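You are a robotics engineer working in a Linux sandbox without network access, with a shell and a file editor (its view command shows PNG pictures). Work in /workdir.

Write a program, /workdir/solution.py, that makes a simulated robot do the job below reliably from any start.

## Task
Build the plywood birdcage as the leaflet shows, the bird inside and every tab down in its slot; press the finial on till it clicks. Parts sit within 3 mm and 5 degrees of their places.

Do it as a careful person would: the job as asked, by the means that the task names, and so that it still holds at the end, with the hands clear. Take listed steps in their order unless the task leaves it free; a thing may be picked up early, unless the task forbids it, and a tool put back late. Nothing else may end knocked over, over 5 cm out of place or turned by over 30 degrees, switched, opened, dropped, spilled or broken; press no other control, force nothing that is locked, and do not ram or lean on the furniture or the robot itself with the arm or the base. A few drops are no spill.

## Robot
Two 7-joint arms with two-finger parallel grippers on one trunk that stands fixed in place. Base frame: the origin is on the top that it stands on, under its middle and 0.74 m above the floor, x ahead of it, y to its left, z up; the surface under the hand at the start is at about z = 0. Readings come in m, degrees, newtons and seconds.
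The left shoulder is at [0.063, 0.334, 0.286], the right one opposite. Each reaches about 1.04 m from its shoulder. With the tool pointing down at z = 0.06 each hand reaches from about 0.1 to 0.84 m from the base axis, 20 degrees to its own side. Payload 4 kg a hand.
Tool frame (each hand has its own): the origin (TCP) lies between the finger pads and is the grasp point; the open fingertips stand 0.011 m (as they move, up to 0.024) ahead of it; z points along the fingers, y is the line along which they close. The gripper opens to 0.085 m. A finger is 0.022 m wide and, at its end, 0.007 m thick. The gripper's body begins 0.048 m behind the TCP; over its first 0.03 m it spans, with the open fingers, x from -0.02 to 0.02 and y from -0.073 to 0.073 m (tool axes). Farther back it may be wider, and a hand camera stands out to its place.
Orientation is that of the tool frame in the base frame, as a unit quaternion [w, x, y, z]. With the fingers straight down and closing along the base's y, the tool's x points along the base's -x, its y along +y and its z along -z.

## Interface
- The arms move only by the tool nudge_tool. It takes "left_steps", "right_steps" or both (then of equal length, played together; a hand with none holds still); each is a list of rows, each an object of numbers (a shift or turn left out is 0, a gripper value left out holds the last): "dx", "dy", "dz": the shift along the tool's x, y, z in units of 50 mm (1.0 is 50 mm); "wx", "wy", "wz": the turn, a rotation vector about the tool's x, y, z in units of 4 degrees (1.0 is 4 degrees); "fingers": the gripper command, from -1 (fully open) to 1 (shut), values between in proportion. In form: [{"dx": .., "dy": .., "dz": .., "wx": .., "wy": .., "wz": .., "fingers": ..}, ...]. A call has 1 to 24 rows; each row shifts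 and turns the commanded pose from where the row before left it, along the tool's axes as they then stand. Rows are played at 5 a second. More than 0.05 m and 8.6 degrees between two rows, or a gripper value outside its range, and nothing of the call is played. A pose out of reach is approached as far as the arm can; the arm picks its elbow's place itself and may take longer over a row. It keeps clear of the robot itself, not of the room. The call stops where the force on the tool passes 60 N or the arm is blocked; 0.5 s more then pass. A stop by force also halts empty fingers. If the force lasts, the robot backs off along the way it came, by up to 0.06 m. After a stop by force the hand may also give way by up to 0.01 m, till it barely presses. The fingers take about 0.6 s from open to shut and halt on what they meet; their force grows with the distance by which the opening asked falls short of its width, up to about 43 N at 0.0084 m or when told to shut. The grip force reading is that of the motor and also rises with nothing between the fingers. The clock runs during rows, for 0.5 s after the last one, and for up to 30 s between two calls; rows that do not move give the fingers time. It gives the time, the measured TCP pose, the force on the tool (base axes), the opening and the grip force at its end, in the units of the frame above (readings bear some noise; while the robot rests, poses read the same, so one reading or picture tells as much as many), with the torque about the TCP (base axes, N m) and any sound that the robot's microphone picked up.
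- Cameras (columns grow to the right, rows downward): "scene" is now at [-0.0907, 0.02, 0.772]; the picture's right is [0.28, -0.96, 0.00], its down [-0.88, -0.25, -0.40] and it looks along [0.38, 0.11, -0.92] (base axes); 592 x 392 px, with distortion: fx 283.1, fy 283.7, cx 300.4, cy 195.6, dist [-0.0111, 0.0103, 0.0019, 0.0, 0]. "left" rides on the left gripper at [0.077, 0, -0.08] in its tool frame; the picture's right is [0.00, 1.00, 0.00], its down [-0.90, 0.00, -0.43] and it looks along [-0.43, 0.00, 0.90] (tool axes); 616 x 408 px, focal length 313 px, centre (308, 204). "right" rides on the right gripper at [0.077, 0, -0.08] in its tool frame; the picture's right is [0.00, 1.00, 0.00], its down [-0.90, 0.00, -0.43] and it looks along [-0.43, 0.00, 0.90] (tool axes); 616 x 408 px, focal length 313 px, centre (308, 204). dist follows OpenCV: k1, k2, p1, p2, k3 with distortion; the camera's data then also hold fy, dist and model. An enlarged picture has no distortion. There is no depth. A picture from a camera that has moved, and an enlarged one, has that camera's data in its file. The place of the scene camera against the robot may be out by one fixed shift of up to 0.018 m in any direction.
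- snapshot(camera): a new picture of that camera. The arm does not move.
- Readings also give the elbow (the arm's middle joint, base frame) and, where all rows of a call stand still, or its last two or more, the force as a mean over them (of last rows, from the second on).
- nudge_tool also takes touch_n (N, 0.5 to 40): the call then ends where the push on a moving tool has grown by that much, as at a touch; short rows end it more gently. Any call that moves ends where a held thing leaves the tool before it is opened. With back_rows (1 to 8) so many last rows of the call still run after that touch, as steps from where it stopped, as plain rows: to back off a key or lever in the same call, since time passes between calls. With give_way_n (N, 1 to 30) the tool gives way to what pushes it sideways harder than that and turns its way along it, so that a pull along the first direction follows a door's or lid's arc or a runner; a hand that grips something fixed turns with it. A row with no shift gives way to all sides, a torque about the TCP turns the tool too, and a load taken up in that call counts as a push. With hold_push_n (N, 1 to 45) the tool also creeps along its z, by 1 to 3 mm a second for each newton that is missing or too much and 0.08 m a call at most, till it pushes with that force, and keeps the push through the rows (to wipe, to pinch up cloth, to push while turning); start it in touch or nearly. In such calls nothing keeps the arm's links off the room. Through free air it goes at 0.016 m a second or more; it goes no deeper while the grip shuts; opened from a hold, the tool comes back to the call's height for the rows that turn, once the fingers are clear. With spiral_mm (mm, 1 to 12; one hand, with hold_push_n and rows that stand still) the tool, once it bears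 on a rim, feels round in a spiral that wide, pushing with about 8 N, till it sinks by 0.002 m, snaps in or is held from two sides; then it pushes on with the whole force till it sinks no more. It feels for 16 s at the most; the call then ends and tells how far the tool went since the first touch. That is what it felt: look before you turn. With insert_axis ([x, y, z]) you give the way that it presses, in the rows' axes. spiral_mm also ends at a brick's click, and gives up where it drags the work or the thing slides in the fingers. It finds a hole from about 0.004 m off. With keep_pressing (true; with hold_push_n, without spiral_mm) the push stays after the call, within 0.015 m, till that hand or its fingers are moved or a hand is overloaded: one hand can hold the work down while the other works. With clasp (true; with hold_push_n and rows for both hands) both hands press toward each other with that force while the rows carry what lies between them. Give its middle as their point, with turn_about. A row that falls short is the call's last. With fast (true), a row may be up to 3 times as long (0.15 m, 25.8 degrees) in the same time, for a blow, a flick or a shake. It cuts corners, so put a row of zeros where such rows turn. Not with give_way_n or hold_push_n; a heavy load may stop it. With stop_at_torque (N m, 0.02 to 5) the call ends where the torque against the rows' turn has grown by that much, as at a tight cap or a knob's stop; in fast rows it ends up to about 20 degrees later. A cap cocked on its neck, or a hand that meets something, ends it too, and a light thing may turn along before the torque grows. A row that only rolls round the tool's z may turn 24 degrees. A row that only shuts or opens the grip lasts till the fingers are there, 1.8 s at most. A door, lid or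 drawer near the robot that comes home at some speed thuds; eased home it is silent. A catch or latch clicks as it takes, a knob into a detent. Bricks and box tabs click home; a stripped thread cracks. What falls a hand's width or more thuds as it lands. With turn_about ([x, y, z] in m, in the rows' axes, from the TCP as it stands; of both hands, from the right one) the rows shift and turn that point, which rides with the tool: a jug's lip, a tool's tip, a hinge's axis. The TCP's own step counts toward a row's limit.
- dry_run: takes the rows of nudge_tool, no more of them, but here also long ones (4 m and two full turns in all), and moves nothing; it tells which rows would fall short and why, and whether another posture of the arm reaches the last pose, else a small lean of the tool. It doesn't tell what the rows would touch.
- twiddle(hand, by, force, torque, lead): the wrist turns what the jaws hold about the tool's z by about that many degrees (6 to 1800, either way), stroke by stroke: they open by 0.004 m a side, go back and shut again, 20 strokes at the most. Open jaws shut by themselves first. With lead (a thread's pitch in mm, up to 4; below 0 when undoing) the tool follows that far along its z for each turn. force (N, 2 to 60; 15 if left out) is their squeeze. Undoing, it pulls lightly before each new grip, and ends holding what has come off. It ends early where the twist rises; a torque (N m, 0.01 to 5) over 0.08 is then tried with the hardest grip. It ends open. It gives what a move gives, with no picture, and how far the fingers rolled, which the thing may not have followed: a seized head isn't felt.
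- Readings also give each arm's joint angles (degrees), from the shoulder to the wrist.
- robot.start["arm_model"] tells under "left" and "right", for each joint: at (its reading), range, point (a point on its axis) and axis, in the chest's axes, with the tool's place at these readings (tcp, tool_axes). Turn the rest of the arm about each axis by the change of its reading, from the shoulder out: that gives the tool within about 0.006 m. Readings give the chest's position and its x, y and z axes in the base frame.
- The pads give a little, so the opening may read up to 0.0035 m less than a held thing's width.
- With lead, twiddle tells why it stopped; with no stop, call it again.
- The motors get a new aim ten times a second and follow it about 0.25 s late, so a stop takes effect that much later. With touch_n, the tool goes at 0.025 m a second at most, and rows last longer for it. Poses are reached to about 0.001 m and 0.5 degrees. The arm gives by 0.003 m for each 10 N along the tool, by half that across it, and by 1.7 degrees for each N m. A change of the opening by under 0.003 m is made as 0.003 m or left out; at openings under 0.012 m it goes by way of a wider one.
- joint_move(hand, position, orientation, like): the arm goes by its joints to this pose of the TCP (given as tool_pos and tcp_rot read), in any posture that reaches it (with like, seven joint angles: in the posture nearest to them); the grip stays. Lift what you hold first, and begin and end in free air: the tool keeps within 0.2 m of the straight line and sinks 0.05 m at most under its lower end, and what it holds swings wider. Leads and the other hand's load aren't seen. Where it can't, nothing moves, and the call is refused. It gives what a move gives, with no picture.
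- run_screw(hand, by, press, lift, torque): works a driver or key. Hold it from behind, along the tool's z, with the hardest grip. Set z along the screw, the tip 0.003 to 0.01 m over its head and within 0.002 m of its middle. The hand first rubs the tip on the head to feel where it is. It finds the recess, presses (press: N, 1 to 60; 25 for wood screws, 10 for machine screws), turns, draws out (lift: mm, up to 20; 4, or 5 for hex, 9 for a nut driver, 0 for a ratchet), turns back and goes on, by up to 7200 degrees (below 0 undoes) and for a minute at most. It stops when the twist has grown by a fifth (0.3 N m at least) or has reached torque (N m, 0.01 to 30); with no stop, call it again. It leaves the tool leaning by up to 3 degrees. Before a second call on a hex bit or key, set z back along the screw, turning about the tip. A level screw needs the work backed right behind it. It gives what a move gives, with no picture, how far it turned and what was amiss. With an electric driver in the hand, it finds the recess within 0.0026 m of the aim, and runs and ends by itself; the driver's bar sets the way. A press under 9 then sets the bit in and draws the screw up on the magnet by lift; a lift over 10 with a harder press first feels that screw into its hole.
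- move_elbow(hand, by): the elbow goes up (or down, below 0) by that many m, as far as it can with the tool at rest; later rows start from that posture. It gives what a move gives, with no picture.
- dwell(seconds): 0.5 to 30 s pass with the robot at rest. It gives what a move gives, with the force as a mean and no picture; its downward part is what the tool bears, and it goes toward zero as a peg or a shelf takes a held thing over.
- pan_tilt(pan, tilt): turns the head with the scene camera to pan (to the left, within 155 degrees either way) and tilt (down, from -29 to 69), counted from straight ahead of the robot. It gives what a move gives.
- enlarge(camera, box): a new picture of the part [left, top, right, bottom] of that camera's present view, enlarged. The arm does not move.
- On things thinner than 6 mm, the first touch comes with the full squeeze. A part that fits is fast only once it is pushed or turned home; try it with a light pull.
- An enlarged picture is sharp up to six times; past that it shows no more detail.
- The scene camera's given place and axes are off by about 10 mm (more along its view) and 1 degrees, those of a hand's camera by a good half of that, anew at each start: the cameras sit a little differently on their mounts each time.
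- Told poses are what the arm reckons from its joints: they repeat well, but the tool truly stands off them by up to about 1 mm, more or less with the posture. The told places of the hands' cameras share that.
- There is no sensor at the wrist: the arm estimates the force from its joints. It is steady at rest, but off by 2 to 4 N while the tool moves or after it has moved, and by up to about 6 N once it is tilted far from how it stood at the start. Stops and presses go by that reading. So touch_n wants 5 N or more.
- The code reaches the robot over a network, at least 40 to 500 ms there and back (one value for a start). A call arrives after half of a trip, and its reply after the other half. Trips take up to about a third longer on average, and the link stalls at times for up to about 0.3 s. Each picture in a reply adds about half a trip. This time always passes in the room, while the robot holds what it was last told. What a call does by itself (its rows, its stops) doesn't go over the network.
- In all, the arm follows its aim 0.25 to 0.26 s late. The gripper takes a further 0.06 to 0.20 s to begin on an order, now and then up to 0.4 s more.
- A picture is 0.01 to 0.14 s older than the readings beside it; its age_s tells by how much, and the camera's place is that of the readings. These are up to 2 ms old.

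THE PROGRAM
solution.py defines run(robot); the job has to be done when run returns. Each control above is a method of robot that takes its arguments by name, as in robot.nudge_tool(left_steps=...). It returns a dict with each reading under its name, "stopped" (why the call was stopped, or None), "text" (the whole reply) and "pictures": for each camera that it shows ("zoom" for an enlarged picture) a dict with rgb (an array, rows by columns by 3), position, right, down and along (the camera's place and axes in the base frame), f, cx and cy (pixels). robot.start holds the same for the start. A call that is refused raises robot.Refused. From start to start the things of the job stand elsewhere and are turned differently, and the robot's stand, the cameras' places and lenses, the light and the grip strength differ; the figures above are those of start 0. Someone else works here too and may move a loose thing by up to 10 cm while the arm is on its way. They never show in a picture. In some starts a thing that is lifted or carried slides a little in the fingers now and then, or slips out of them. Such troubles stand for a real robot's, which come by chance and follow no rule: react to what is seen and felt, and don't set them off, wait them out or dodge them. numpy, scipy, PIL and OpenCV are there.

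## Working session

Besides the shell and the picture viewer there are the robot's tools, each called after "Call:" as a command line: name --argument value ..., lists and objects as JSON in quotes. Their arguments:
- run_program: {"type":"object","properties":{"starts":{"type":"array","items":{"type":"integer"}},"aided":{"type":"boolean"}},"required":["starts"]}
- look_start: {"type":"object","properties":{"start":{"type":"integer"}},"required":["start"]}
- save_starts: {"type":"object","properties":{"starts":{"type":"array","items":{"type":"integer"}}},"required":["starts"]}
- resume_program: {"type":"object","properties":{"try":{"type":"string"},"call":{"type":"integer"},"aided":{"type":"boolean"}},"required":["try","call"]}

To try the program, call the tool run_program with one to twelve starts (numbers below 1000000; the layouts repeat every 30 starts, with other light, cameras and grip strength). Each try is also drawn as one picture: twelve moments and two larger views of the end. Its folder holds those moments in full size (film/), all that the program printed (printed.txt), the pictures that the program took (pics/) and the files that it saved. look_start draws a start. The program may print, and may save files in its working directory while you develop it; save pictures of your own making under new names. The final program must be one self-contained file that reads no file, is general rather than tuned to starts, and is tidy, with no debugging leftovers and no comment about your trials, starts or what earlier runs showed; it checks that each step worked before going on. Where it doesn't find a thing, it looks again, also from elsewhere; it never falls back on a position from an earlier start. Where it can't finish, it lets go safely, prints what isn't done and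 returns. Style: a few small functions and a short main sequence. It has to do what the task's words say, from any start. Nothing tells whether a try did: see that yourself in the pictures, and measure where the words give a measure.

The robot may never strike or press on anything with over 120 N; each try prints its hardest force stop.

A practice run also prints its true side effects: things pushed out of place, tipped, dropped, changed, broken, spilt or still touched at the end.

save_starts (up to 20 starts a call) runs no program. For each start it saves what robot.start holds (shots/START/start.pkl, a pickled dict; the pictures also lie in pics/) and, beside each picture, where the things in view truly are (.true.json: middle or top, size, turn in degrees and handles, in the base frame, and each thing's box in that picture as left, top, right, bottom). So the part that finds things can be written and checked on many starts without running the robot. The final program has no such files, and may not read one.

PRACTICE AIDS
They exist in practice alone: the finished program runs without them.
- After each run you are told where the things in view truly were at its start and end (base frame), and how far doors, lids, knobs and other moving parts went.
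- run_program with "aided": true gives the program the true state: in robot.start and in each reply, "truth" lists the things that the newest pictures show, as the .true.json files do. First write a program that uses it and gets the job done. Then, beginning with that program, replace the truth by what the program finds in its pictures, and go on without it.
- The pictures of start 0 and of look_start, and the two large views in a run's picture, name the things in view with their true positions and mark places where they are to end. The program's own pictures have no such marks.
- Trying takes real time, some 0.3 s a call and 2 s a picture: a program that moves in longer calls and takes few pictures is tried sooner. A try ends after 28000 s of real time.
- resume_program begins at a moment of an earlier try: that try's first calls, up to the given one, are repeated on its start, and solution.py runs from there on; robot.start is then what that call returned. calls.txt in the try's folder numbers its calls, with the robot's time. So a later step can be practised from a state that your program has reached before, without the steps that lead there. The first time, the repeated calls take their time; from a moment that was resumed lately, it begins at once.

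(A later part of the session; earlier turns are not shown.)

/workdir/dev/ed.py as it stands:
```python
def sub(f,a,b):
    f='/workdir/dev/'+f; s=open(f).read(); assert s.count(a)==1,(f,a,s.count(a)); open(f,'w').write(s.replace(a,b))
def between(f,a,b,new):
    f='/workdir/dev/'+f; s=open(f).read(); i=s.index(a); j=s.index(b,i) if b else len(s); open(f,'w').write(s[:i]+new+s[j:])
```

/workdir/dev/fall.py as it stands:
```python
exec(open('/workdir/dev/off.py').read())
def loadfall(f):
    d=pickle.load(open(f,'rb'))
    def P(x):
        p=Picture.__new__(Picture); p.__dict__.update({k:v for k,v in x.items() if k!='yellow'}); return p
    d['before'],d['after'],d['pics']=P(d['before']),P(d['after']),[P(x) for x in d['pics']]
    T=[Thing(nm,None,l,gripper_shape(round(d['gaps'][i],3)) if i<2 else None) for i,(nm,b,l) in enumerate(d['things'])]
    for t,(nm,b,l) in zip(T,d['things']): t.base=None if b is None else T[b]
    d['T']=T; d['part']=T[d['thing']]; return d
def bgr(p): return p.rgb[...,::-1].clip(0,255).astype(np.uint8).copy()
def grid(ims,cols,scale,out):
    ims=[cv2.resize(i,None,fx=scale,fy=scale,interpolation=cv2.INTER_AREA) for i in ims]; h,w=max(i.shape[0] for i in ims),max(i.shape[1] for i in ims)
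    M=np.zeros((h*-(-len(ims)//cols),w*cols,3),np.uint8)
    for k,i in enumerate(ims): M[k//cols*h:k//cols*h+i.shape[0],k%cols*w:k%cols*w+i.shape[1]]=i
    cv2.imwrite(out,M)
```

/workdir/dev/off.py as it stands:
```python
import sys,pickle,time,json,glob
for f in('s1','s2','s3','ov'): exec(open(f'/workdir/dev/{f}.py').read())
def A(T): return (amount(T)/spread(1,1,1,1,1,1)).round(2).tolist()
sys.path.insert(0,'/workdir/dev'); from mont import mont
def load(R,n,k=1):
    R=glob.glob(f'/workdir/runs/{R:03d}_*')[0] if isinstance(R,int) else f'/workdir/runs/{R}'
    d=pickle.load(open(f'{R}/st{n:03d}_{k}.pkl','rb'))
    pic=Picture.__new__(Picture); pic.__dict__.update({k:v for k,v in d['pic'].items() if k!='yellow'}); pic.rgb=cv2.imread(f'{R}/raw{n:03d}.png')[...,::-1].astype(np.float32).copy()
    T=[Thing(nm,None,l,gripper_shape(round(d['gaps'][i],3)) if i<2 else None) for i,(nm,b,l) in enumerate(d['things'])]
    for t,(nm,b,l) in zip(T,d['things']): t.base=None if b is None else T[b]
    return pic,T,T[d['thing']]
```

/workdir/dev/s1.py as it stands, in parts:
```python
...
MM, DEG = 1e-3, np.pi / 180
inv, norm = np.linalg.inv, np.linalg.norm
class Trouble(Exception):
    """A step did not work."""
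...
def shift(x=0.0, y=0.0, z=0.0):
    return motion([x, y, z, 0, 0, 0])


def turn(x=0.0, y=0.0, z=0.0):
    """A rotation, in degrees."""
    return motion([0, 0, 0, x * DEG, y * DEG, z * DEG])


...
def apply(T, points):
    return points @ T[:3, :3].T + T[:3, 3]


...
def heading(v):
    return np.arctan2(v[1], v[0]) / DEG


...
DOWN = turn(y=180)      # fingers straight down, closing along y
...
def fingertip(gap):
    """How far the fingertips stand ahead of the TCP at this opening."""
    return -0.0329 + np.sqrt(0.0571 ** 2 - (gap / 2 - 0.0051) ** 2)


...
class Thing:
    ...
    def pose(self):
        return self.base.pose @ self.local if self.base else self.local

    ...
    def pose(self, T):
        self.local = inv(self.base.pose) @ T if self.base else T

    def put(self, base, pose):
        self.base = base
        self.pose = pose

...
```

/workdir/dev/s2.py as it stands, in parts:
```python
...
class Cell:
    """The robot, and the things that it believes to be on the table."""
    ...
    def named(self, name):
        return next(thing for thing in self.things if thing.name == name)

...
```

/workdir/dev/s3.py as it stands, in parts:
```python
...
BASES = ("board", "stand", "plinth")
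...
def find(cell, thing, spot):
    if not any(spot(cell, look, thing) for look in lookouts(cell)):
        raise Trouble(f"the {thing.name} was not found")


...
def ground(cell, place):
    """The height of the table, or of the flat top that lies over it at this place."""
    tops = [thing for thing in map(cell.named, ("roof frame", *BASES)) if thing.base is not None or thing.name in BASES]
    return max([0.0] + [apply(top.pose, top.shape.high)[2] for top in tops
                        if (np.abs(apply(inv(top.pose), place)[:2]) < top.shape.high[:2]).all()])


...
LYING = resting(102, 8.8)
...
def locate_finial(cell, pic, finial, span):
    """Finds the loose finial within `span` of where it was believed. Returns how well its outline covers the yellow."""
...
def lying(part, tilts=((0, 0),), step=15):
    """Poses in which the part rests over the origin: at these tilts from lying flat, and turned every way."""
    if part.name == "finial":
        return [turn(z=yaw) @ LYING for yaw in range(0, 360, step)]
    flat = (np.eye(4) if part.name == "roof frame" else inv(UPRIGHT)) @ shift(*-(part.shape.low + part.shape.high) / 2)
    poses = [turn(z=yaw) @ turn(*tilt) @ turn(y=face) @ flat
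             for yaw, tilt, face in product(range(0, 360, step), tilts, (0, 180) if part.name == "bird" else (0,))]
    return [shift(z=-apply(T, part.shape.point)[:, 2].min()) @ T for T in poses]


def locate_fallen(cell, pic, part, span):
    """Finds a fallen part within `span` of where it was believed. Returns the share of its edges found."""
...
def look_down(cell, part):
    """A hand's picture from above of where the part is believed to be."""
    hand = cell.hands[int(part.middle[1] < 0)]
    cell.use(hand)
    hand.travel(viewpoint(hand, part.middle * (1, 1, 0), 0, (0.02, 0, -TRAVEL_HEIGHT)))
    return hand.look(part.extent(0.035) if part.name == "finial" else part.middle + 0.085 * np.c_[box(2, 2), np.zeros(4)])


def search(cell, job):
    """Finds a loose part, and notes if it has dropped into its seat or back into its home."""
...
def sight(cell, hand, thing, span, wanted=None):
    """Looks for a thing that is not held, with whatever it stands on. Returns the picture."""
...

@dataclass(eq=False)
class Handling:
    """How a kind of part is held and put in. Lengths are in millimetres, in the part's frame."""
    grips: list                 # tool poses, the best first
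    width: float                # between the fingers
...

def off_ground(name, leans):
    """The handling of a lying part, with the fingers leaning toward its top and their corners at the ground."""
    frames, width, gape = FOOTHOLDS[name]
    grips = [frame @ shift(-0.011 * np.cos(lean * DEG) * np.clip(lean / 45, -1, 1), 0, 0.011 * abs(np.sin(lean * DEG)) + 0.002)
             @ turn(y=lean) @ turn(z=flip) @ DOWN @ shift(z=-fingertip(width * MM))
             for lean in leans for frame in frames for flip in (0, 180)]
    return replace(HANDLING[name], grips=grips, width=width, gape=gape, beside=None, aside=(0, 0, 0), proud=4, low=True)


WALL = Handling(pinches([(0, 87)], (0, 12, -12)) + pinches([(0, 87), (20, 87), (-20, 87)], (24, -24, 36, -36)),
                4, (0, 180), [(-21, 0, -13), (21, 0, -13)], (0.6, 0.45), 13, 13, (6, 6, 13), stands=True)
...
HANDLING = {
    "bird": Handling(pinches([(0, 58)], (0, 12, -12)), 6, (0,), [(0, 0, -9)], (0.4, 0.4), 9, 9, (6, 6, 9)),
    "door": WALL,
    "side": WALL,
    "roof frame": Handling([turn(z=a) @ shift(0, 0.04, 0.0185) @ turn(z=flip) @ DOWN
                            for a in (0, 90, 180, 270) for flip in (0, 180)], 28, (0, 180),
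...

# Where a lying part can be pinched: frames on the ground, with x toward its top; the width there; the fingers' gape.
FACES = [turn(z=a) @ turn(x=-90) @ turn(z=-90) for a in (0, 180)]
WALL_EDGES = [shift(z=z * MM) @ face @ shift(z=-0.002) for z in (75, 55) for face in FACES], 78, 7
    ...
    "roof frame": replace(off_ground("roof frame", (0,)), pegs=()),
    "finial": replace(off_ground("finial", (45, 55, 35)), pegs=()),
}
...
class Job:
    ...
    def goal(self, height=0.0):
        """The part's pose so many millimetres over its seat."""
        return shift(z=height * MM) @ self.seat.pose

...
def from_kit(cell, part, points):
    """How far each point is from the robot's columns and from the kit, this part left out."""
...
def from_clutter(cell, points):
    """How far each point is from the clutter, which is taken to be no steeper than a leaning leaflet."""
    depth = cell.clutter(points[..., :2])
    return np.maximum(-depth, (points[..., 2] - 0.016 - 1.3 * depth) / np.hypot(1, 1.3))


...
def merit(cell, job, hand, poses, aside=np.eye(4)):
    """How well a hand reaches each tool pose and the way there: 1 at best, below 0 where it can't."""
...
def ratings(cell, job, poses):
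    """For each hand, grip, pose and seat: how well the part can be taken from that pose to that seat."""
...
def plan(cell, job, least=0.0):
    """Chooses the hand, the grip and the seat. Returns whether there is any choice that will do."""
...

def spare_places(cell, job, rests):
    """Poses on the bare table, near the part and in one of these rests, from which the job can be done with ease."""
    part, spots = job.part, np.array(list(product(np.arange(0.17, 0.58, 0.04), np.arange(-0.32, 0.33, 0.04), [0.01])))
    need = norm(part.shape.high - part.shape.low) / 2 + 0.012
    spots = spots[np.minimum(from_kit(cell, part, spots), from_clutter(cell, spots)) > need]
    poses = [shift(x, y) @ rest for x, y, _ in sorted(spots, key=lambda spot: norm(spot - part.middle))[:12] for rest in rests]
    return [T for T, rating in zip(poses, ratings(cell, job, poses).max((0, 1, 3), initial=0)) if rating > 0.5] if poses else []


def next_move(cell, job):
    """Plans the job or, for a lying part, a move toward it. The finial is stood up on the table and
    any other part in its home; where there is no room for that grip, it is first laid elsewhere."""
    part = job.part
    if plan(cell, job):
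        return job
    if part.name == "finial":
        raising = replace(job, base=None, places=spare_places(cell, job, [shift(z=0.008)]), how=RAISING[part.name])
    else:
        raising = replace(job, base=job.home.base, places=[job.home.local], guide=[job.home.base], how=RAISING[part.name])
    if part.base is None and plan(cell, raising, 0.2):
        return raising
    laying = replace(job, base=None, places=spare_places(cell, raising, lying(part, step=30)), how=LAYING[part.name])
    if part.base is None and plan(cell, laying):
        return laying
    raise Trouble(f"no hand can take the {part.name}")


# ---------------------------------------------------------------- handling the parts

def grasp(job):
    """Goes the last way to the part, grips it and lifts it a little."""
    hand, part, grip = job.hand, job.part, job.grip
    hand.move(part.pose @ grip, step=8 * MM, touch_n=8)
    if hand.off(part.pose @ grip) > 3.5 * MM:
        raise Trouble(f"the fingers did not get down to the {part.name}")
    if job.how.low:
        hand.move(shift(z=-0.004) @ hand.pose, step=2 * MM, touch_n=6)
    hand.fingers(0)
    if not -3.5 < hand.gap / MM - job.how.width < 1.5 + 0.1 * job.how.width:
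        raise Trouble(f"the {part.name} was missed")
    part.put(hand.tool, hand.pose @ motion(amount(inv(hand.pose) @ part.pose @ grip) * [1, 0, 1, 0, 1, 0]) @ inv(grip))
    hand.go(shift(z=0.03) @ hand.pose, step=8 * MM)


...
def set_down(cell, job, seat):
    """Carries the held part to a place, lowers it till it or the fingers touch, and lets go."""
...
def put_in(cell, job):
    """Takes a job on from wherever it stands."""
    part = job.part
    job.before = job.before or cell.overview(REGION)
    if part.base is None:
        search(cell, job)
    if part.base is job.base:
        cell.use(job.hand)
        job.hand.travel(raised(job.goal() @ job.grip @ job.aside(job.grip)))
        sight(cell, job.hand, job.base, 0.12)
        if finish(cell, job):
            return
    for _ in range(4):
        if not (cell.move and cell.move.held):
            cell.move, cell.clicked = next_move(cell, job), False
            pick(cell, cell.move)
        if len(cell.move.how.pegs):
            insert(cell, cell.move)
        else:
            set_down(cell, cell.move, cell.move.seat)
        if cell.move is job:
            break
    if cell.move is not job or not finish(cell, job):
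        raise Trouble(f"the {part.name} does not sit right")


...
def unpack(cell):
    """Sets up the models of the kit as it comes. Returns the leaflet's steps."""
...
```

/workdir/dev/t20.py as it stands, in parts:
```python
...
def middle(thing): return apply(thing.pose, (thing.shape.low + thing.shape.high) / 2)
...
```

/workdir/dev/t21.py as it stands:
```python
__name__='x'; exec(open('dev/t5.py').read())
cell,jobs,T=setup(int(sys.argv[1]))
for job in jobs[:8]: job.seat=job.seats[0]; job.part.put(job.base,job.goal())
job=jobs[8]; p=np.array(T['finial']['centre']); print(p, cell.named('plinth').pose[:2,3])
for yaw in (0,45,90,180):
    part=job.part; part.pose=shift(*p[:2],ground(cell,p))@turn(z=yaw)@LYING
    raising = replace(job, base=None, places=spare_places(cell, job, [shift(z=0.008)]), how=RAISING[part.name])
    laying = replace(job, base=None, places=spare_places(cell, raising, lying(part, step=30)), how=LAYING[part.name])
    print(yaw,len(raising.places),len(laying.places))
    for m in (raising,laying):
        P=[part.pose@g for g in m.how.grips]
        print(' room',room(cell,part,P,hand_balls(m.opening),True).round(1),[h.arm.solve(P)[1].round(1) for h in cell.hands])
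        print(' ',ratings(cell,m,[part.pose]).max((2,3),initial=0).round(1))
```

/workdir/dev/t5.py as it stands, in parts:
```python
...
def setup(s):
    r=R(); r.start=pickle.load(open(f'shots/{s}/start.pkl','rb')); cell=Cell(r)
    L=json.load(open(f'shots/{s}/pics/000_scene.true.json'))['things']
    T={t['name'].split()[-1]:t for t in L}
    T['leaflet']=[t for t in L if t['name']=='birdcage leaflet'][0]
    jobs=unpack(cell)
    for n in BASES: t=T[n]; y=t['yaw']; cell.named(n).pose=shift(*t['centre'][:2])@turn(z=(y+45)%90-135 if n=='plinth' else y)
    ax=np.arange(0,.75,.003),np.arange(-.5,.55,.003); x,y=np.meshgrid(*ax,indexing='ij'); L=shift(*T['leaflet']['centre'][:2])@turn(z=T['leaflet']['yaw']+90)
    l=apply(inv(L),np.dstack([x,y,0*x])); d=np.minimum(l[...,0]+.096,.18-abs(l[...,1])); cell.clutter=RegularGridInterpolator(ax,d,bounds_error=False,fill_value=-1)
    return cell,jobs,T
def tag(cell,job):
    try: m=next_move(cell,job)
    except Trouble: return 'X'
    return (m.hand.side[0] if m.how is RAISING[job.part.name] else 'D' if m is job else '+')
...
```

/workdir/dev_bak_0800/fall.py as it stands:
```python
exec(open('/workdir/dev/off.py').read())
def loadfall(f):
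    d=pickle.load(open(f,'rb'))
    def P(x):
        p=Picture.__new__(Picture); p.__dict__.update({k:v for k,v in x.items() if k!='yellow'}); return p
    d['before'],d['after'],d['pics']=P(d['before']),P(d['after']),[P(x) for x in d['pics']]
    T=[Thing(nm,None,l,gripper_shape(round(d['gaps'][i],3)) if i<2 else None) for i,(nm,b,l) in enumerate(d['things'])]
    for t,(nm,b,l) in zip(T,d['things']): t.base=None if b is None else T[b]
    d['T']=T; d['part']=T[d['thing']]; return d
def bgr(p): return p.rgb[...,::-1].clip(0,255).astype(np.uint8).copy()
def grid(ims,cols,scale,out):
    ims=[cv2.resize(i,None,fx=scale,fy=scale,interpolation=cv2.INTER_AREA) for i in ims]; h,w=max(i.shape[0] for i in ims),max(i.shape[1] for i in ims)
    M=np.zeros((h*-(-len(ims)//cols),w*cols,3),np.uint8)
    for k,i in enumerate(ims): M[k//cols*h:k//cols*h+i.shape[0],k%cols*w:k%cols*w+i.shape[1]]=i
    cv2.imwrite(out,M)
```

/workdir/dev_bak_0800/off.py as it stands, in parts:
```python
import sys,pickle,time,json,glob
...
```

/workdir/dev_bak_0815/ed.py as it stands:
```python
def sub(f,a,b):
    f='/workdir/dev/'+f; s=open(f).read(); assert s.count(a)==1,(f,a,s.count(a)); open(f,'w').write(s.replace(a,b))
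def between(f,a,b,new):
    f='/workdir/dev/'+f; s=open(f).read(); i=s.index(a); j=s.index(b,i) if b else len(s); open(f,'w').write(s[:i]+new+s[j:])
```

```bash
cd /workdir; python3 - <<'EOF'
exec(open('/workdir/dev/ed.py').read())
between('s3.py','def spare_places','def next_move','''def spare_places(cell, job, rests):
    """Poses on the bare table, near the part and in one of these rests, from which the job can be done with ease."""
    part, spots = job.part, np.array(list(product(np.arange(0.17, 0.58, 0.04), np.arange(-0.32, 0.33, 0.04), [0.01])))
    need = norm(part.shape.high - part.shape.low) / 2 + 0.012
    spots = spots[np.minimum(from_kit(cell, part, spots), from_clutter(cell, spots)) > need]
    spots, found = spots[norm(spots - part.middle, axis=1).argsort()], []
    for k in range(0, len(spots), 10):
        poses = [shift(x, y) @ rest @ turn(z=a) for x, y, _ in spots[k:k + 10] for rest in rests for a in job.how.spins]
        best = ratings(cell, job, poses).max((0, 1, 3), initial=0).reshape(-1, len(job.how.spins)).max(1)
        found += [T for T, rating in zip(poses[::len(job.how.spins)], best) if rating > 0.5]
        if len(found) >= 8:
            break
    return found


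''')
sub('s3.py','''replace(off_ground("finial", (45, 55, 35)), pegs=()),''','''replace(off_ground("finial", (45, 55, 35)), pegs=(), spins=(0,)),''')
EOF
(timeout 560 python3 dev/t5.py 0 6 > /tmp/a.txt &  timeout 560 python3 dev/t5.py 21 27 > /tmp/b.txt; wait); cat /tmp/a.txt /tmp/b.txt
```

```text
0 r4(0.8,1.0) r3(1.0,1.0) r2(0.8,1.0) l8(0.9,1.0) l8(1.0,0.9) l0(0.6,0.5) l0(1.0,0.9) l0(1.0,0.8) +++r+lll 26.7
1 l0(1.0,0.6) r0(0.8,0.8) r0(0.7,0.8) r2(0.9,1.0) r2(1.0,1.0) l0(1.0,0.8) l4(0.9,1.0) r0(0.3,1.0) l+rr+l+r 28.4
2 r4(0.7,1.0) r2(0.9,0.9) r2(1.0,1.0) r2(0.8,1.0) l9(0.9,1.0) l0(0.5,0.5) l3(1.0,1.0) l0(1.0,0.8) ++lrlrrr 28.1
3 l3(1.0,0.8) l21(0.0,1.0) r2(0.7,0.7) r0(1.0,0.8) r0(1.0,0.6) l2(0.7,0.6) l1(1.0,0.9) l0(0.9,0.9) ++lrllr+ 24.1
4 l3(0.9,1.0) l7(1.0,1.0) l6(1.0,1.0) l8(1.0,1.0) l7(1.0,1.0) l0(0.9,0.7) l0(1.0,1.0) l2(0.9,1.0) +++++lr+ 33.6
5 l3(1.0,0.9) r1(1.0,0.7) r0(1.0,0.8) r3(1.0,1.0) r2(0.9,0.9) l1(0.7,0.6) l3(1.0,1.0) l0(0.9,0.9) ++r+++ll 22.8
21 l3(0.7,1.0) r1(0.1,0.6) r0(1.0,0.5) r0(1.0,0.8) r0(1.0,0.7) l0(0.6,0.7) l0(1.0,1.0) l2(0.8,1.0) rrr+++rr 33.4
22 l3(0.8,0.8) l7(1.0,1.0) l6(1.0,1.0) r2(0.9,1.0) l3(0.9,1.0) l1(0.9,0.5) l1(1.0,0.8) l0(0.7,0.8) ++lrllr+ 35.4
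23 r4(0.6,1.0) r2(0.9,1.0) r2(1.0,1.0) r2(0.8,1.0) l9(0.9,1.0) l1(0.5,0.3) l3(1.0,1.0) l0(0.8,0.7) rllrl+rr 30.8
24 l0(1.0,0.6) r4(0.9,1.0) r0(1.0,0.7) r0(1.0,0.8) r0(0.9,0.9) l1(1.0,0.8) l0(0.8,0.8) l2(0.6,1.0) XX+XXXrX 30.2
25 l2(1.0,0.7) r0(1.0,0.6) r0(1.0,0.5) r0(1.0,0.7) r0(1.0,0.6) l0(0.7,0.5) l0(1.0,0.9) l0(0.9,0.8) ++lrllr+ 31.3
26 r4(0.6,1.0) r0(1.0,0.7) l9(1.0,1.0) l7(1.0,1.0) l6(1.0,1.0) l0(0.5,0.4) l2(1.0,1.0) l0(1.0,0.8) ++lrlll+ 26.2
```

```bash
cd /workdir; sed -i 's/for yaw in (0,45,90,180):/for yaw in map(int,sys.argv[2:]):/' dev/t21.py; python3 dev/t21.py 24 0 45 135; python3 - <<'EOF'
import json
for s in range(30):
    L=json.load(open(f'/workdir/shots/{s}/pics/000_scene.true.json'))['things']
    print(s,[(t['centre'],t.get('yaw'),t.get('tilt')) for t in L if 'finial' in t['name']],[t['centre'][:2] for t in L if 'plinth' in t['name']])
EOF
```

```text
[ 0.357 -0.109  0.008] [0.356 0.004]
0 10 39
 room [0. 0. 0. 0. 0. 0.] [array([0.2, 0.2, 0.1, 0.1, 0.4, 0.4]), array([0.2, 0.6, 0.2, 0.4, 0.2, 0.5])]
  [[0. 0. 0. 0. 0. 0.]
 [0. 0. 0. 0. 0. 0.]]
 room [0. 0. 0. 0. 0. 0. 0. 0. 0. 0.] [array([0.2, 0.2, 0.4, 0.4, 0.1, 0.1, 0.2, 0.2, 0.3, 0.3]), array([ 0.1,  0.1,  0.2,  0.3,  0. ,  0. ,  0.2,  0.6, -0. , -0. ])]
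  [[0. 0. 0. 0. 0. 0. 0. 0. 0. 0.]
 [0. 0. 0. 0. 0. 0. 0. 0. 0. 0.]]
45 10 39
 room [0. 0. 0. 0. 0. 0.] [array([0.4, 0.4, 0.5, 0.5, 0.3, 0.3]), array([-0. ,  0.5, -0. ,  0.2, -0. ,  0.5])]
  [[0. 0. 0. 0. 0. 0.]
 [0. 0. 0. 0. 0. 0.]]
 room [0. 0. 0. 0. 0. 0. 0. 0. 0. 0.] [array([0.2, 0.2, 0.3, 0.3, 0.4, 0.4, 0.4, 0.4, 0.5, 0.5]), array([ 0.1,  0.1, -0. ,  0.3,  0. , -0. , -0. ,  0.5, -0.3, -0.3])]
  [[0. 0. 0. 0. 0. 0. 0. 0. 0. 0.]
 [0. 0. 0. 0. 0. 0. 0. 0. 0. 0.]]
135 9 34
 room [0. 0. 0. 0. 0. 0.] [array([-0.1,  0.2,  0. ,  0.1,  0. ,  0.1]), array([0.2, 0.3, 0.1, 0.4, 0.2, 0.2])]
  [[0. 0. 0. 0. 0. 0.]
 [0. 0. 0. 0. 0. 0.]]
 room [0. 0. 0. 0. 0. 0. 0. 0. 0. 0.] [array([ 0.2,  0.1, -0.1, -0.1,  0.4,  0. , -0.1,  0.2, -1. , -1. ]), array([0.1, 0.1, 0.1, 0.1, 0.2, 0.2, 0.2, 0.3, 0.4, 0.3])]
  [[0. 0. 0. 0. 0. 0. 0. 0. 0. 0.]
 [0. 0. 0. 0. 0. 0. 0. 0. 0. 0.]]
0 [([0.223, 0.053, 0.008], 25.0, 102)] [[0.333, 0.126]]
1 [([0.244, -0.086, 0.008], 122.0, 102)] [[0.395, 0.028]]
2 [([0.496, -0.203, 0.008], 108.0, 102)] [[0.249, 0.085]]
3 [([0.461, -0.059, 0.008], -44.0, 102)] [[0.268, 0.013]]
4 [([0.473, 0.001, 0.008], 49.0, 102)] [[0.356, 0.06]]
5 [([0.156, 0.004, 0.008], 49.0, 102)] [[0.304, 0.067]]
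6 [([0.435, 0.122, 0.008], 76.0, 102)] [[0.32, 0.083]]
7 [([0.221, 0.055, 0.008], 162.0, 102)] [[0.369, 0.125]]
8 [([0.527, -0.227, 0.008], 61.0, 102)] [[0.308, 0.079]]
9 [([0.443, -0.287, 0.008], -158.0, 103)] [[0.237, 0.022]]
10 [([0.424, 0.027, 0.008], 25.0, 102)] [[0.213, 0.035]]
11 [([0.381, -0.145, 0.023], 142.0, 90)] [[0.327, 0.02]]
12 [([0.373, -0.277, 0.008], 29.0, 102)] [[0.214, 0.048]]
13 [([0.36, -0.187, 0.008], 38.0, 103)] [[0.299, 0.201]]
14 [([0.389, -0.283, 0.008], 21.0, 102)] [[0.325, 0.03]]
15 [([0.313, 0.096, 0.008], -25.0, 103)] [[0.427, 0.049]]
16 [([0.462, -0.012, 0.008], 96.0, 102)] [[0.351, 0.02]]
17 [([0.417, -0.312, 0.008], -37.0, 103)] [[0.323, -0.008]]
18 [([0.321, -0.261, 0.008], 102.0, 102)] [[0.304, 0.039]]
19 [([0.345, -0.233, 0.008], -55.0, 103)] [[0.231, 0.068]]
20 [([0.514, -0.266, 0.008], -5.0, 102)] [[0.423, -0.023]]
21 [([0.338, -0.295, 0.008], 165.0, 102)] [[0.308, -0.003]]
22 [([0.502, 0.043, 0.008], 59.0, 102)] [[0.218, 0.045]]
23 [([0.416, -0.221, 0.008], 168.0, 102)] [[0.204, 0.121]]
24 [([0.357, -0.109, 0.008], -117.0, 102)] [[0.356, 0.004]]
25 [([0.463, 0.023, 0.008], 29.0, 102)] [[0.222, 0.029]]
26 [([0.428, 0.044, 0.008], 62.0, 102)] [[0.229, 0.058]]
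27 [([0.169, -0.154, 0.008], 45.0, 102)] [[0.282, -0.003]]
28 [([0.461, -0.034, 0.008], 171.0, 103)] [[0.207, 0.057]]
29 [([0.174, -0.07, 0.008], -65.0, 102)] [[0.334, 0.015]]
```

View /workdir/shots/24/pics/000_scene.png

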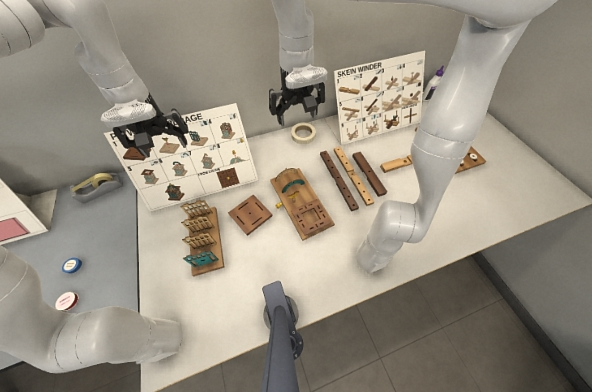

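```bash
cd /workdir; cat > dev/t22.py <<'EOF'
__name__='x'; exec(open('dev/t5.py').read())
for s in range(30):
    cell,jobs,T=setup(s); f=T['finial']; p=np.array(f['centre']); o=[]
    for n in BASES:
        b=cell.named(n); l=apply(inv(b.pose),p); d=norm((l-l.clip(b.shape.low,b.shape.high))[:2])
        if d<0.04: o.append((n,(l[:2]*1000).round(),round(d*1000),round((f['yaw']-heading(b.pose[:,0])+180)%360-180)))
    for job in jobs[:8]: job.seat=job.seats[0]; job.part.put(job.base,job.goal())
    job=jobs[8]; r=''
    for dy in (0,90,180,270):
        job.part.pose=shift(*p[:2],ground(cell,p))@turn(z=f['yaw']+dy)@LYING; job.tried.clear(); r+=tag(cell,job) if s==24 or dy==0 else ''
    print(s,o,round(float(cell.clutter(p[:2])[0])*1000),r,flush=True)
EOF
python3 dev/t22.py; grep -h "best finial" runs/*_24*/log.txt | tail -3;  grep -h "best finial" runs/03[0-3]*_0/log.txt | tail -3; ls -d runs/03*
```

```text
0 [] -328 +
1 [] -254 r
2 [] -81 r
3 [] -38 +
4 [] -73 +
5 [] -286 +
6 [] -81 l
7 [] -308 r
8 [] -69 +
9 [] -95 +
10 [] -71 +
11 [('board', array([-20.,  92.]), 0, -124)] -101 r
12 [] -182 r
13 [] -141 l
14 [] -139 r
15 [] -214 +
16 [] -86 +
17 [] -139 r
18 [('board', array([93.,  8.]), 28, -167)] -151 r
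19 [] -156 r
20 [] -103 +
21 [] -163 l
22 [] -32 +
23 [] -110 l
24 [('board', array([-79.,  21.]), 14, -33)] -139 XXXX
25 [] -39 +
26 [] -68 l
27 [('board', array([ -25., -170.]), 27, 132)] -338 +
28 [('board', array([-93., 100.]), 28, -99)] -66 r
29 [] -327 +
runs/030_start3
runs/031_start3
runs/032_start13
runs/032_start16
runs/032_start24
runs/032_start6
runs/032_start8
runs/032_start9
runs/033_start10
runs/033_start16
runs/033_start22
runs/033_start24
runs/033_start6
runs/033_start8
runs/034_start10
runs/034_start22
runs/034_start3
runs/034_start4
runs/035_start0
runs/035_start11
runs/035_start14grep: runs/*_24*/log.txt: No such file or directory
grep: runs/03[0-3]*_0/log.txt: No such file or directory
```

```bash
cd /workdir; python3 - <<'EOF'
exec(open('/workdir/dev/ed.py').read())
between('s3.py','def off_ground','WALL = Handling','''def off_ground(name, frames, width, gape, leans):
    """The handling of a lying part. The frames lie on the ground under the places where it is pinched,
    with x toward its top; the fingers lean that way, and their corners come down to the ground."""
    grips = [frame @ shift(-0.011 * np.cos(lean * DEG) * np.clip(lean / 45, -1, 1), 0, 0.011 * abs(np.sin(lean * DEG)) + 0.002)
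             @ turn(y=lean) @ turn(z=flip) @ DOWN @ shift(z=-fingertip(width * MM))
             for lean in leans for frame in frames for flip in (0, 180)]
    return replace(HANDLING[name], grips=grips, width=width, gape=gape, beside=None, aside=(0, 0, 0), proud=4, low=True)


def faces(places, thickness):
    """Frames on the ground under these places of a part that lies on its front or its back."""
    return [place @ turn(z=a) @ turn(x=-90) @ turn(z=-90) @ shift(z=-thickness * MM / 2) for place in places for a in (0, 180)]


def bands(angles):
    """Such frames under an arch, so many degrees up from its feet."""
    return faces([turn(z=a) @ shift(0.0415 * np.cos(t * DEG), 0, 0.038 * np.sin(t * DEG)) @ turn(y=-t)
                  for t in angles for a in (0, 180)], 4)


''')
between('s3.py','\n# Where a lying part can be pinched','\n\n@dataclass(eq=False)\nclass Job','''WALL_HOLDS = [(faces([shift(z=z * MM) for z in (75, 55, 30)], 4), 78, 7), (faces([shift(z=-0.013)], 4), 44, 12)]
ARCH_HOLDS = [(bands([40]), 18.3, 8), (bands([15, 65]), 19, 10)]
HOLDS = {       # on lying parts: frames, width and gape. The first hold serves to raise the part.
    "bird": [(faces([shift(z=0.016)], 12), 12, 12), (faces([shift(z=0.047) @ turn(y=a) for a in (90, 270)], 6), 26, 12)],
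    "door": WALL_HOLDS,
    "side": WALL_HOLDS,
    "roof frame": [([turn(z=a) @ shift(y=0.04) for a in (0, 90, 180, 270)], 28, 12)],
    "slotted arch": ARCH_HOLDS,
    "spiked arch": ARCH_HOLDS,
    "finial": [([inv(LYING)], 18, 14), ([inv(LYING) @ shift(0.003) @ turn(z=a) for a in range(0, 180, 12)], 28, 10)],
}
RAISING = {name: off_ground(name, *holds[0], (0,) if name == "roof frame" else (45, 55, 35)) for name, holds in HOLDS.items()}
RAISING["bird"].turns, RAISING["finial"].spins = range(0, 360, 45), (0,)
RAISING["finial"].pegs = RAISING["roof frame"].pegs = ()
LAYING = {name: [replace(off_ground(name, *hold, (0,) if k else (0, 20, -20, 45, -45)), pegs=(), turns=(0,))
                 for k, hold in enumerate(holds)] for name, holds in HOLDS.items()}
''')
between('s3.py','def next_move','# ---------------------------------------------------------------- handling the parts','''def moves(cell, job):
    """The job, then moves toward it for a lying part, each with the least rating that it must have. The finial
    is stood up on the table, any other part in its home; with no room for that, it is first laid elsewhere."""
    yield job, 0
    part, home = job.part, job.home
    if part.base is None:
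        places = [home.local] if home.base else spare_places(cell, job, [shift(z=0.008)])
        raising = replace(job, base=home.base, places=places, guide=[home.base], how=RAISING[part.name])
        yield raising, 0.2
        places = spare_places(cell, raising, lying(part, step=30))
        yield from ((replace(job, base=None, places=places, how=how), 0) for how in LAYING[part.name])


def next_move(cell, job):
    for move, least in moves(cell, job):
        if plan(cell, move, least):
            return move
    raise Trouble(f"no hand can take the {job.part.name}")


''')
sub('s3.py','''    if not -3.5 < hand.gap / MM - job.how.width < 1.5 + 0.1 * job.how.width:''','''    if not min(job.how.width - 3.5, 0.5 * job.how.width) < hand.gap / MM < 1.1 * job.how.width + 1.5:''')
sub('s3.py','''    if part.name == "finial":
        find(cell, part, spot_finial)
        if not locate_finial(cell, look_down(cell, part), part, 0.03):
            raise Trouble("the finial is not where it was")
        return
''','''    if part.name == "finial":
        if part.middle[0] < 0 or not locate_finial(cell, look_down(cell, part), part, 0.04):
            find(cell, part, spot_finial)
            sight(cell, cell.working, part, 0.04, pic=look_down(cell, part))
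        return
''')
sub('s3.py','''            sight(cell, cell.working, part, 0.04, pic=look_down(cell, part))
''','''            if not locate_finial(cell, look_down(cell, part), part, 0.04):
                raise Trouble("the finial is not where it was")
''')
sub('s3.py','''        else:
            set_down(cell, cell.move, cell.move.seat)
        if cell.move is job:''','''        else:
            set_down(cell, cell.move, cell.move.seat)
        if part.base is None:
            search(cell, job)
        if cell.move is job:''')
EOF
cat > dev/t23.py <<'EOF'
__name__='x'; exec(open('dev/t5.py').read())
for s in (24,):
    cell,jobs,T=setup(s); f=T['finial']; p=np.array(f['centre']); o=[]
    for job in jobs[:8]: job.seat=job.seats[0]; job.part.put(job.base,job.goal())
    job=jobs[8]; r=''; t0=time.time()
    for dy in range(0,360,45):
        job.part.pose=shift(*p[:2],ground(cell,p))@turn(z=f['yaw']+dy)@shift(-.003)@LYING; job.tried.clear(); r+=tag(cell,job)
    print(s,r,time.time()-t0,flush=True)
EOF
python3 dev/t23.py; cat dev/t20.py | head -40; ls runs/03[45]*/fall*.pkl | wc -l
```

```text
24 +r++++++ 22.8706374168396
exec(open('/workdir/dev/fall.py').read())
def middle(thing): return apply(thing.pose, (thing.shape.low + thing.shape.high) / 2)
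def changes(pic,before,home):
    changed = np.abs(cv2.GaussianBlur(pic.rgb - before.rgb, (0, 0), 1)).max(2) > 0.15 * pic.grey.mean()
    changed &= cv2.dilate(render(pic, [home])[1], np.ones((7, 7))) == 0
    changed = cv2.morphologyEx(cv2.morphologyEx(changed.astype(np.uint8), cv2.MORPH_OPEN, np.ones((2, 2))), cv2.MORPH_CLOSE, np.ones((7, 7)))
    return sorted([(round(a*1e6),T[:2,3].round(3)) for T,a in patches(pic,changed,0.015) if a>200e-6],key=lambda p:-p[0])
def rests(part, place, tilts):
    flat = np.eye(4) if part.name == "roof frame" else inv(UPRIGHT)
    centred = flat @ shift(*-(part.shape.low + part.shape.high) / 2)
    for yaw, (a, b), face in product(range(0, 360, 15), tilts, (0, 180) if part.name == "bird" else (0,)):
        T = turn(z=yaw) @ turn(x=a, y=b) @ turn(y=face) @ centred
        yield shift(*place) @ shift(z=-apply(T, part.shape.point)[:, 2].min()) @ T
def search(pic,T,part,place):
    def judge():
        c=scan(pic,[part],part,spread(27,27,rz=7),3*MM,shift(*middle(part)))
        if c<0.35: return 0
        for reach in (5*MM,2*MM): s=fit(pic,[part],part,spread(10,10,10,8,8,8),reach,shift(*middle(part)))
        L.append((round(s,2),round(float(c),2))); return s
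    for tilts in ([(0,0)],[(18,0),(-18,0),(0,18),(0,-18)],[(s*a,0)[::o] for a in (38,55,70,85) for s in (1,-1) for o in (1,-1)]):
        L=[]; t0=time.time(); r=best_of(part,list(rests(part,place,tilts)),judge,0.3)
        print('    ',len(tilts),'%.2f'%r,len(L),sorted(L)[::-1][:3],middle(part).round(4),'tilt %.0f'%np.degrees(np.arccos(part.pose[2,2])),'%.1fs'%(time.time()-t0),flush=True)
        if r>0.6: break
if __name__=='__main__':
  F=sorted(glob.glob('/workdir/runs/034_*/fall[0-4].pkl')+glob.glob('/workdir/runs/035_*/fall*.pkl'))[int(sys.argv[1])::2]
  for f in F:
    d=loadfall(f); part=d['part']; T=d['T']
    ch=changes(d['after'],d['before'],Thing(part.name,None,d['home']))
    print(f[14:],part.name,d['truth'][0]['centre'],d['truth'][0]['tilt'],ch[:3])
    c=np.array(d['truth'][0]['centre']); near=[p for a,p in ch if norm(p-c[:2])<.05]
    if near: search(d['pics'][0],T,part,np.r_[near[0],0.009]); cv2.imwrite('/tmp/fo_%s.png'%f[14:-4].replace('/','_'),overlay(d['pics'][0],[part],[part]))
33
```

```bash
cd /workdir; cat > dev/t24.py <<'EOF'
exec(open('/workdir/dev/fall.py').read())
import re
class R: pass
F=sorted(glob.glob('/workdir/runs/03[45]_*/fall*.pkl'))[int(sys.argv[1])::2]
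for f in F:
    s,k=map(int,re.search(r'start(\d+)/fall(\d)',f).groups()); d=loadfall(f)
    if not d['truth'] or not d['pics']: continue
    r=R(); r.start=pickle.load(open(f'shots/{s}/start.pkl','rb')); cell=Cell(r); jobs=unpack(cell); cell.clutter=d['clutter']
    for t,u in list(zip(cell.things,d['T']))[2:]: t.base,t.local=(cell.things[d['T'].index(u.base)] if u.base else None),u.local
    job=jobs[k]; part=job.part; c=np.array(d['truth'][0]['centre']); part.put(None,shift(*c-(part.shape.low+part.shape.high)/2)); t0=time.time()
    sh=locate_fallen(cell,d['pics'][0],part,0.03); t1=time.time()
    try:
        m=next_move(cell,job); kind='direct' if m is job else 'raise' if m.how is RAISING[part.name] else 'lay%d'%LAYING[part.name].index(m.how)
        kind+=' %s k%d (%.1f,%.1f)'%(m.hand.side,m.tried[-1][2],merit(cell,m,m.hand,[part.pose@m.grip])[0],merit(cell,m,m.hand,[m.goal()@m.grip])[0])
    except Trouble: kind='XXX'
    print(s,k,part.name,'share %.2f'%sh,part.middle.round(3),'tilt %.0f'%d['truth'][0]['tilt'],kind,'%.0f+%.0fs'%(t1-t0,time.time()-t1),flush=True)
EOF
(timeout 570 python3 dev/t24.py 0 > /tmp/a.txt 2>&1 &  timeout 570 python3 dev/t24.py 1 > /tmp/b.txt 2>&1; wait); cat /tmp/a.txt /tmp/b.txt
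```

```text
10 0 bird share 0.86 [ 0.224 -0.147  0.021] tilt 99 lay1 right k0 (0.2,0.2) 27+5s
10 2 side share 0.91 [0.215 0.03  0.021] tilt 90 XXX 13+5s
10 4 side share 0.92 [0.374 0.199 0.021] tilt 90 raise right k10 (1.0,1.0) 11+1s
22 0 bird share 0.94 [ 0.337 -0.144  0.044] tilt 14 direct right k4 (1.0,1.0) 66+1s
22 2 side share 0.97 [ 0.245 -0.046  0.014] tilt 101 raise right k2 (0.3,0.8) 13+1s
22 4 side share 0.66 [0.28  0.064 0.049] tilt 0 XXX 59+5s
3 0 bird share 0.94 [ 0.245 -0.066  0.01 ] tilt 81 XXX 23+3s
3 2 side share 0.87 [ 0.206 -0.016  0.021] tilt 90 lay0 left k2 (0.2,0.5) 11+6s
3 4 side share 0.95 [0.382 0.193 0.014] tilt 102 lay0 left k3 (0.7,0.4) 11+6s
4 0 bird share 0.93 [0.421 0.124 0.004] tilt 94 raise right k0 (1.0,1.0) 22+0s
4 2 side share 0.91 [0.286 0.243 0.02 ] tilt 90 raise right k2 (0.6,0.5) 11+2s
4 4 side share 0.98 [0.491 0.25  0.015] tilt 97 lay0 right k58 (0.9,1.0) 13+7s
0 5 roof frame share 0.64 [0.353 0.055 0.019] tilt 168 direct left k2 (0.9,0.5) 13+0s
0 7 spiked arch share 0.87 [ 0.521 -0.049  0.015] tilt 112 XXX 12+6s
11 5 roof frame share 0.59 [ 0.208 -0.15   0.027] tilt 0 direct left k0 (0.8,0.7) 64+1s
11 7 spiked arch share 0.75 [ 0.293 -0.144  0.018] tilt 90 XXX 11+6s
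14 7 spiked arch share 0.85 [ 0.24  -0.136  0.033] tilt 90 XXX 12+3s
10 1 door share 0.81 [0.217 0.233 0.039] tilt 90 direct left k3 (0.1,0.9) 49+1s
10 3 side share 0.90 [0.221 0.125 0.016] tilt 103 lay0 right k2 (1.0,0.5) 11+5s
10 5 roof frame share 0.00 [0.291 0.541 0.324] tilt 0 direct left k0 (1.0,0.5) 40+1s
22 1 door share 0.88 [0.275 0.214 0.06 ] tilt 0 direct right k0 (1.0,0.6) 49+3s
22 3 side share 0.76 [0.391 0.244 0.06 ] tilt 0 direct right k4 (0.8,1.0) 54+3s
22 5 roof frame share 0.00 [0.292 0.54  0.329] tilt 0 direct left k0 (1.0,0.5) 39+1s
3 1 door share 0.70 [0.273 0.13  0.018] tilt 90 lay0 left k30 (0.4,0.5) 9+3s
3 3 side share 0.93 [0.216 0.255 0.021] tilt 90 lay0 left k50 (1.0,1.0) 10+3s
3 5 roof frame share 0.75 [0.314 0.561 0.106] tilt 0 direct right k0 (0.6,0.8) 40+1s
4 1 door share 0.78 [0.279 0.05  0.018] tilt 107 lay0 left k15 (1.0,1.0) 9+8s
4 3 side share 0.59 [0.383 0.282 0.042] tilt 0 direct right k4 (0.8,1.0) 55+1s
4 5 roof frame share 0.64 [0.206 0.595 0.056] tilt 0 direct right k0 (0.7,1.0) 41+0s
0 6 slotted arch share 0.68 [ 0.464 -0.065  0.017] tilt 90 XXX 11+6s
11 0 bird share 0.80 [ 0.336 -0.134  0.023] tilt 94 raise left k2 (1.0,1.0) 19+1s
11 6 slotted arch share 0.61 [ 0.249 -0.179  0.029] tilt 72 raise right k11 (0.3,0.6) 8+1s
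14 0 bird share 0.81 [ 0.294 -0.085  0.014] tilt 110 lay0 right k4 (0.9,0.9) 18+4s
```

```bash
cd /workdir; cat > dev/t25.py <<'EOF'
exec(open('/workdir/dev/fall.py').read())
ims=[]
for s,k in ((10,2),(22,4),(3,0),(0,7),(11,7),(14,7),(0,6),(10,1)):
    f=glob.glob(f'/workdir/runs/03[45]_start{s}/fall{k}.pkl')[0]; d=loadfall(f); im=bgr(d['pics'][0]); cv2.putText(im,f'{s},{k}',(10,30),0,1,(0,0,255),2); ims.append(im)
grid(ims,3,0.85,'/tmp/m.png')
EOF
python3 dev/t25.py
```

```text
(no output)
```

View /tmp/m.png

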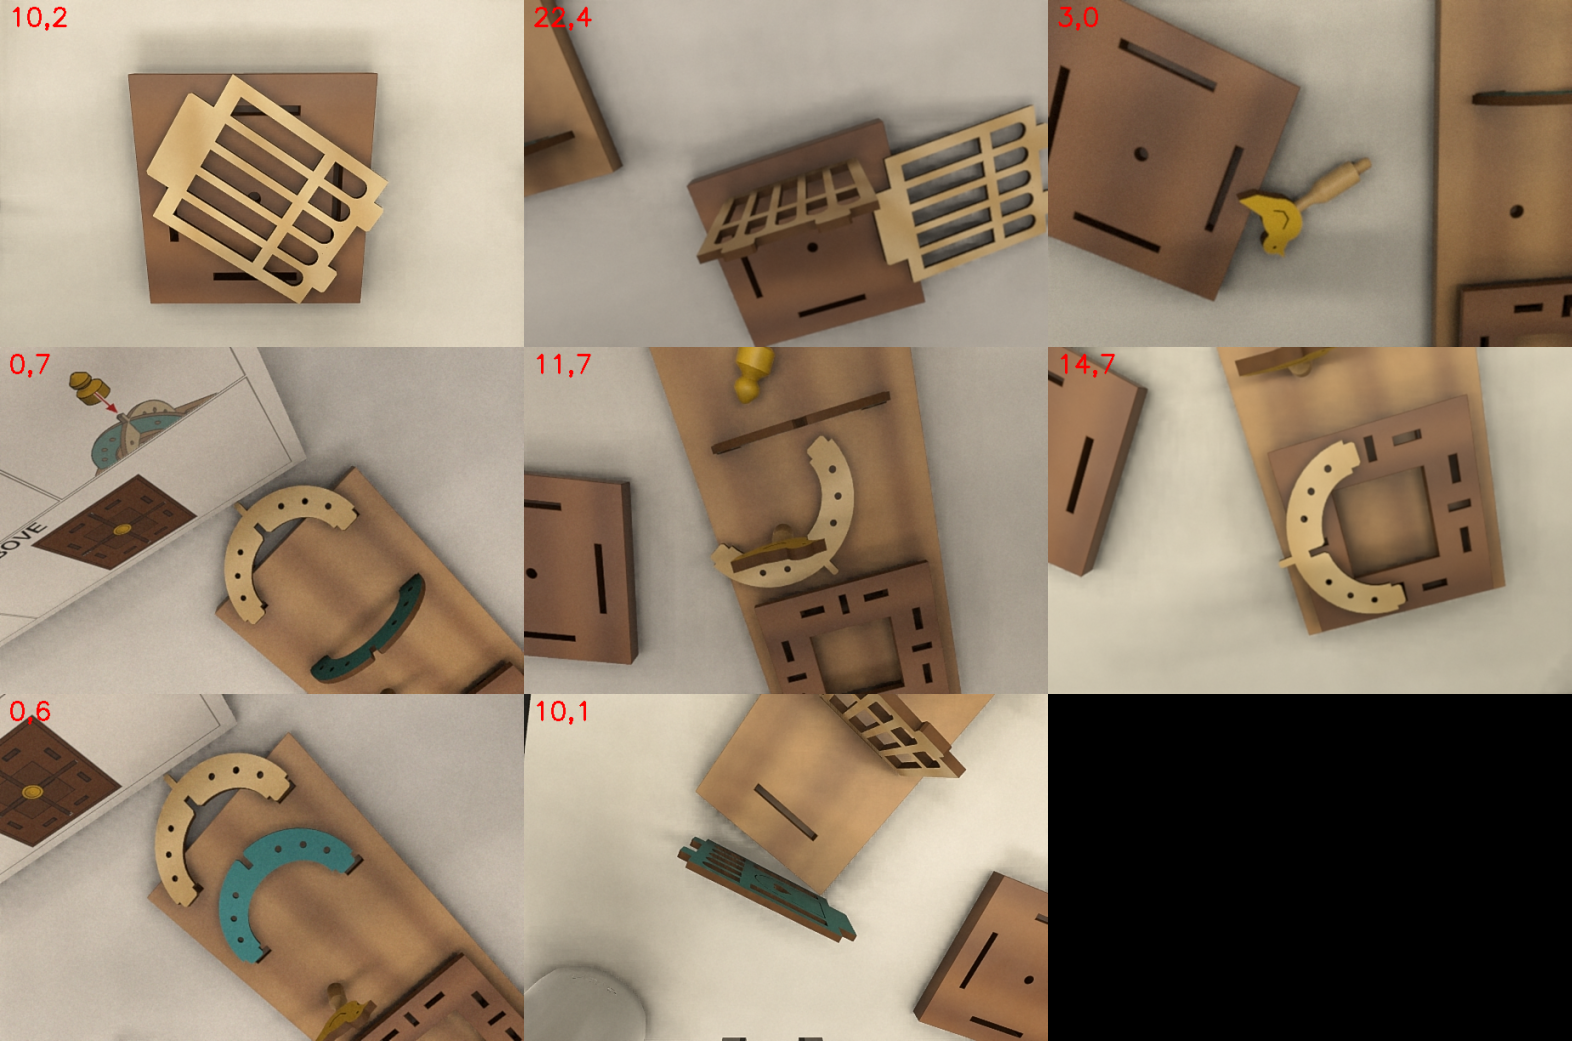

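```bash
cd /workdir; cat > dev/t26.py <<'EOF'
__name__='x'; exec(open('dev/t5.py').read())
# is raising into the home feasible, in the real order of the steps?
for s in range(int(sys.argv[1]),int(sys.argv[2])):
    cell,jobs,T=setup(s); o=[]
    for job in jobs[:8]:
        part,home=job.part,job.home
        m=replace(job, base=home.base, places=[home.local], guide=[home.base], how=RAISING[part.name])
        P=[seat.pose@g for seat in m.seats for g in m.how.grips]
        r=np.array([merit(cell,m,h,P) for h in cell.hands])
        o.append('%.1f/%d'%(r.max(),(r>0.5).sum()))
        job.seat=job.seats[0]; job.part.put(job.base,job.goal())
    print(s,*o,flush=True)
EOF
(timeout 570 python3 dev/t26.py 0 15 > /tmp/a.txt 2>&1 &  timeout 570 python3 dev/t26.py 15 30 > /tmp/b.txt 2>&1; wait); cat /tmp/a.txt /tmp/b.txt
```

```text
0 1.0/42 -0.1/0 -0.1/0 1.0/4 0.9/6 0.9/14 1.0/8 1.0/12
1 1.0/24 -0.0/0 -0.3/0 0.7/2 1.0/24 1.0/16 0.7/4 0.9/10
2 1.0/22 -0.4/0 -0.4/0 0.6/2 0.8/24 0.6/8 1.0/12 1.0/16
3 1.0/14 1.0/4 1.0/4 1.0/10 0.8/6 1.0/8 -0.2/0 1.0/6
4 1.0/36 1.0/24 0.9/24 0.8/12 0.6/14 1.0/14 1.0/8 1.0/12
5 1.0/16 0.1/0 1.0/36 1.0/38 1.0/40 0.9/12 -0.6/0 0.8/4
6 1.0/36 0.2/0 -0.3/0 1.0/4 0.8/6 1.0/16 1.0/16 1.0/12
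7 1.0/34 -0.2/0 -0.2/0 0.9/2 1.0/12 0.7/8 1.0/16 1.0/18
8 1.0/18 0.8/4 0.4/0 1.0/4 0.9/6 0.9/12 -0.3/0 0.2/0
9 1.0/14 1.0/4 0.9/4 0.9/10 0.9/18 1.0/8 -0.2/0 0.5/2
10 1.0/14 0.8/4 0.4/0 1.0/12 1.0/34 1.0/8 0.1/0 0.4/0
11 1.0/22 1.0/36 1.0/36 1.0/36 1.0/34 0.9/16 1.0/4 1.0/10
12 1.0/36 0.5/2 0.2/0 0.6/2 0.7/24 1.0/16 1.0/16 1.0/12
13 1.0/24 -0.4/0 -0.4/0 1.0/2 0.6/6 0.4/0 1.0/16 1.0/16
14 1.0/26 1.0/36 1.0/36 1.0/36 1.0/34 1.0/14 0.7/4 1.0/10
15 1.0/22 1.0/36 1.0/36 1.0/36 1.0/34 0.8/12 1.0/14 1.0/16
16 1.0/28 0.6/14 0.9/22 0.7/10 0.6/10 1.0/12 0.5/2 1.0/6
17 1.0/30 0.9/36 1.0/36 1.0/36 1.0/30 1.0/14 0.6/4 1.0/8
18 1.0/30 1.0/36 1.0/36 1.0/36 1.0/40 1.0/16 0.9/4 1.0/8
19 1.0/24 0.8/36 0.9/32 1.0/32 0.8/36 0.8/12 1.0/12 1.0/16
20 1.0/20 1.0/4 1.0/4 1.0/10 0.9/36 1.0/12 0.4/0 0.7/8
21 1.0/24 1.0/4 1.0/4 1.0/10 0.8/18 1.0/14 0.5/0 0.9/6
22 1.0/26 1.0/36 1.0/36 1.0/36 0.9/34 1.0/12 0.5/2 0.7/4
23 1.0/18 -0.4/0 -0.4/0 0.6/2 0.7/12 0.7/8 -0.0/0 1.0/10
24 1.0/28 1.0/38 1.0/36 1.0/36 1.0/34 1.0/14 0.5/0 0.9/6
25 1.0/14 1.0/4 0.8/2 1.0/2 1.0/18 0.8/14 1.0/4 1.0/10
26 1.0/14 0.1/0 1.0/12 1.0/36 1.0/34 0.7/8 1.0/2 1.0/14
27 1.0/26 0.7/4 0.3/0 1.0/2 0.9/18 1.0/14 0.8/4 1.0/10
28 1.0/36 0.7/16 0.9/24 0.9/24 0.7/14 0.9/16 1.0/16 1.0/16
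29 1.0/28 0.9/4 0.6/2 0.9/2 1.0/24 1.0/14 0.3/0 0.8/6
```

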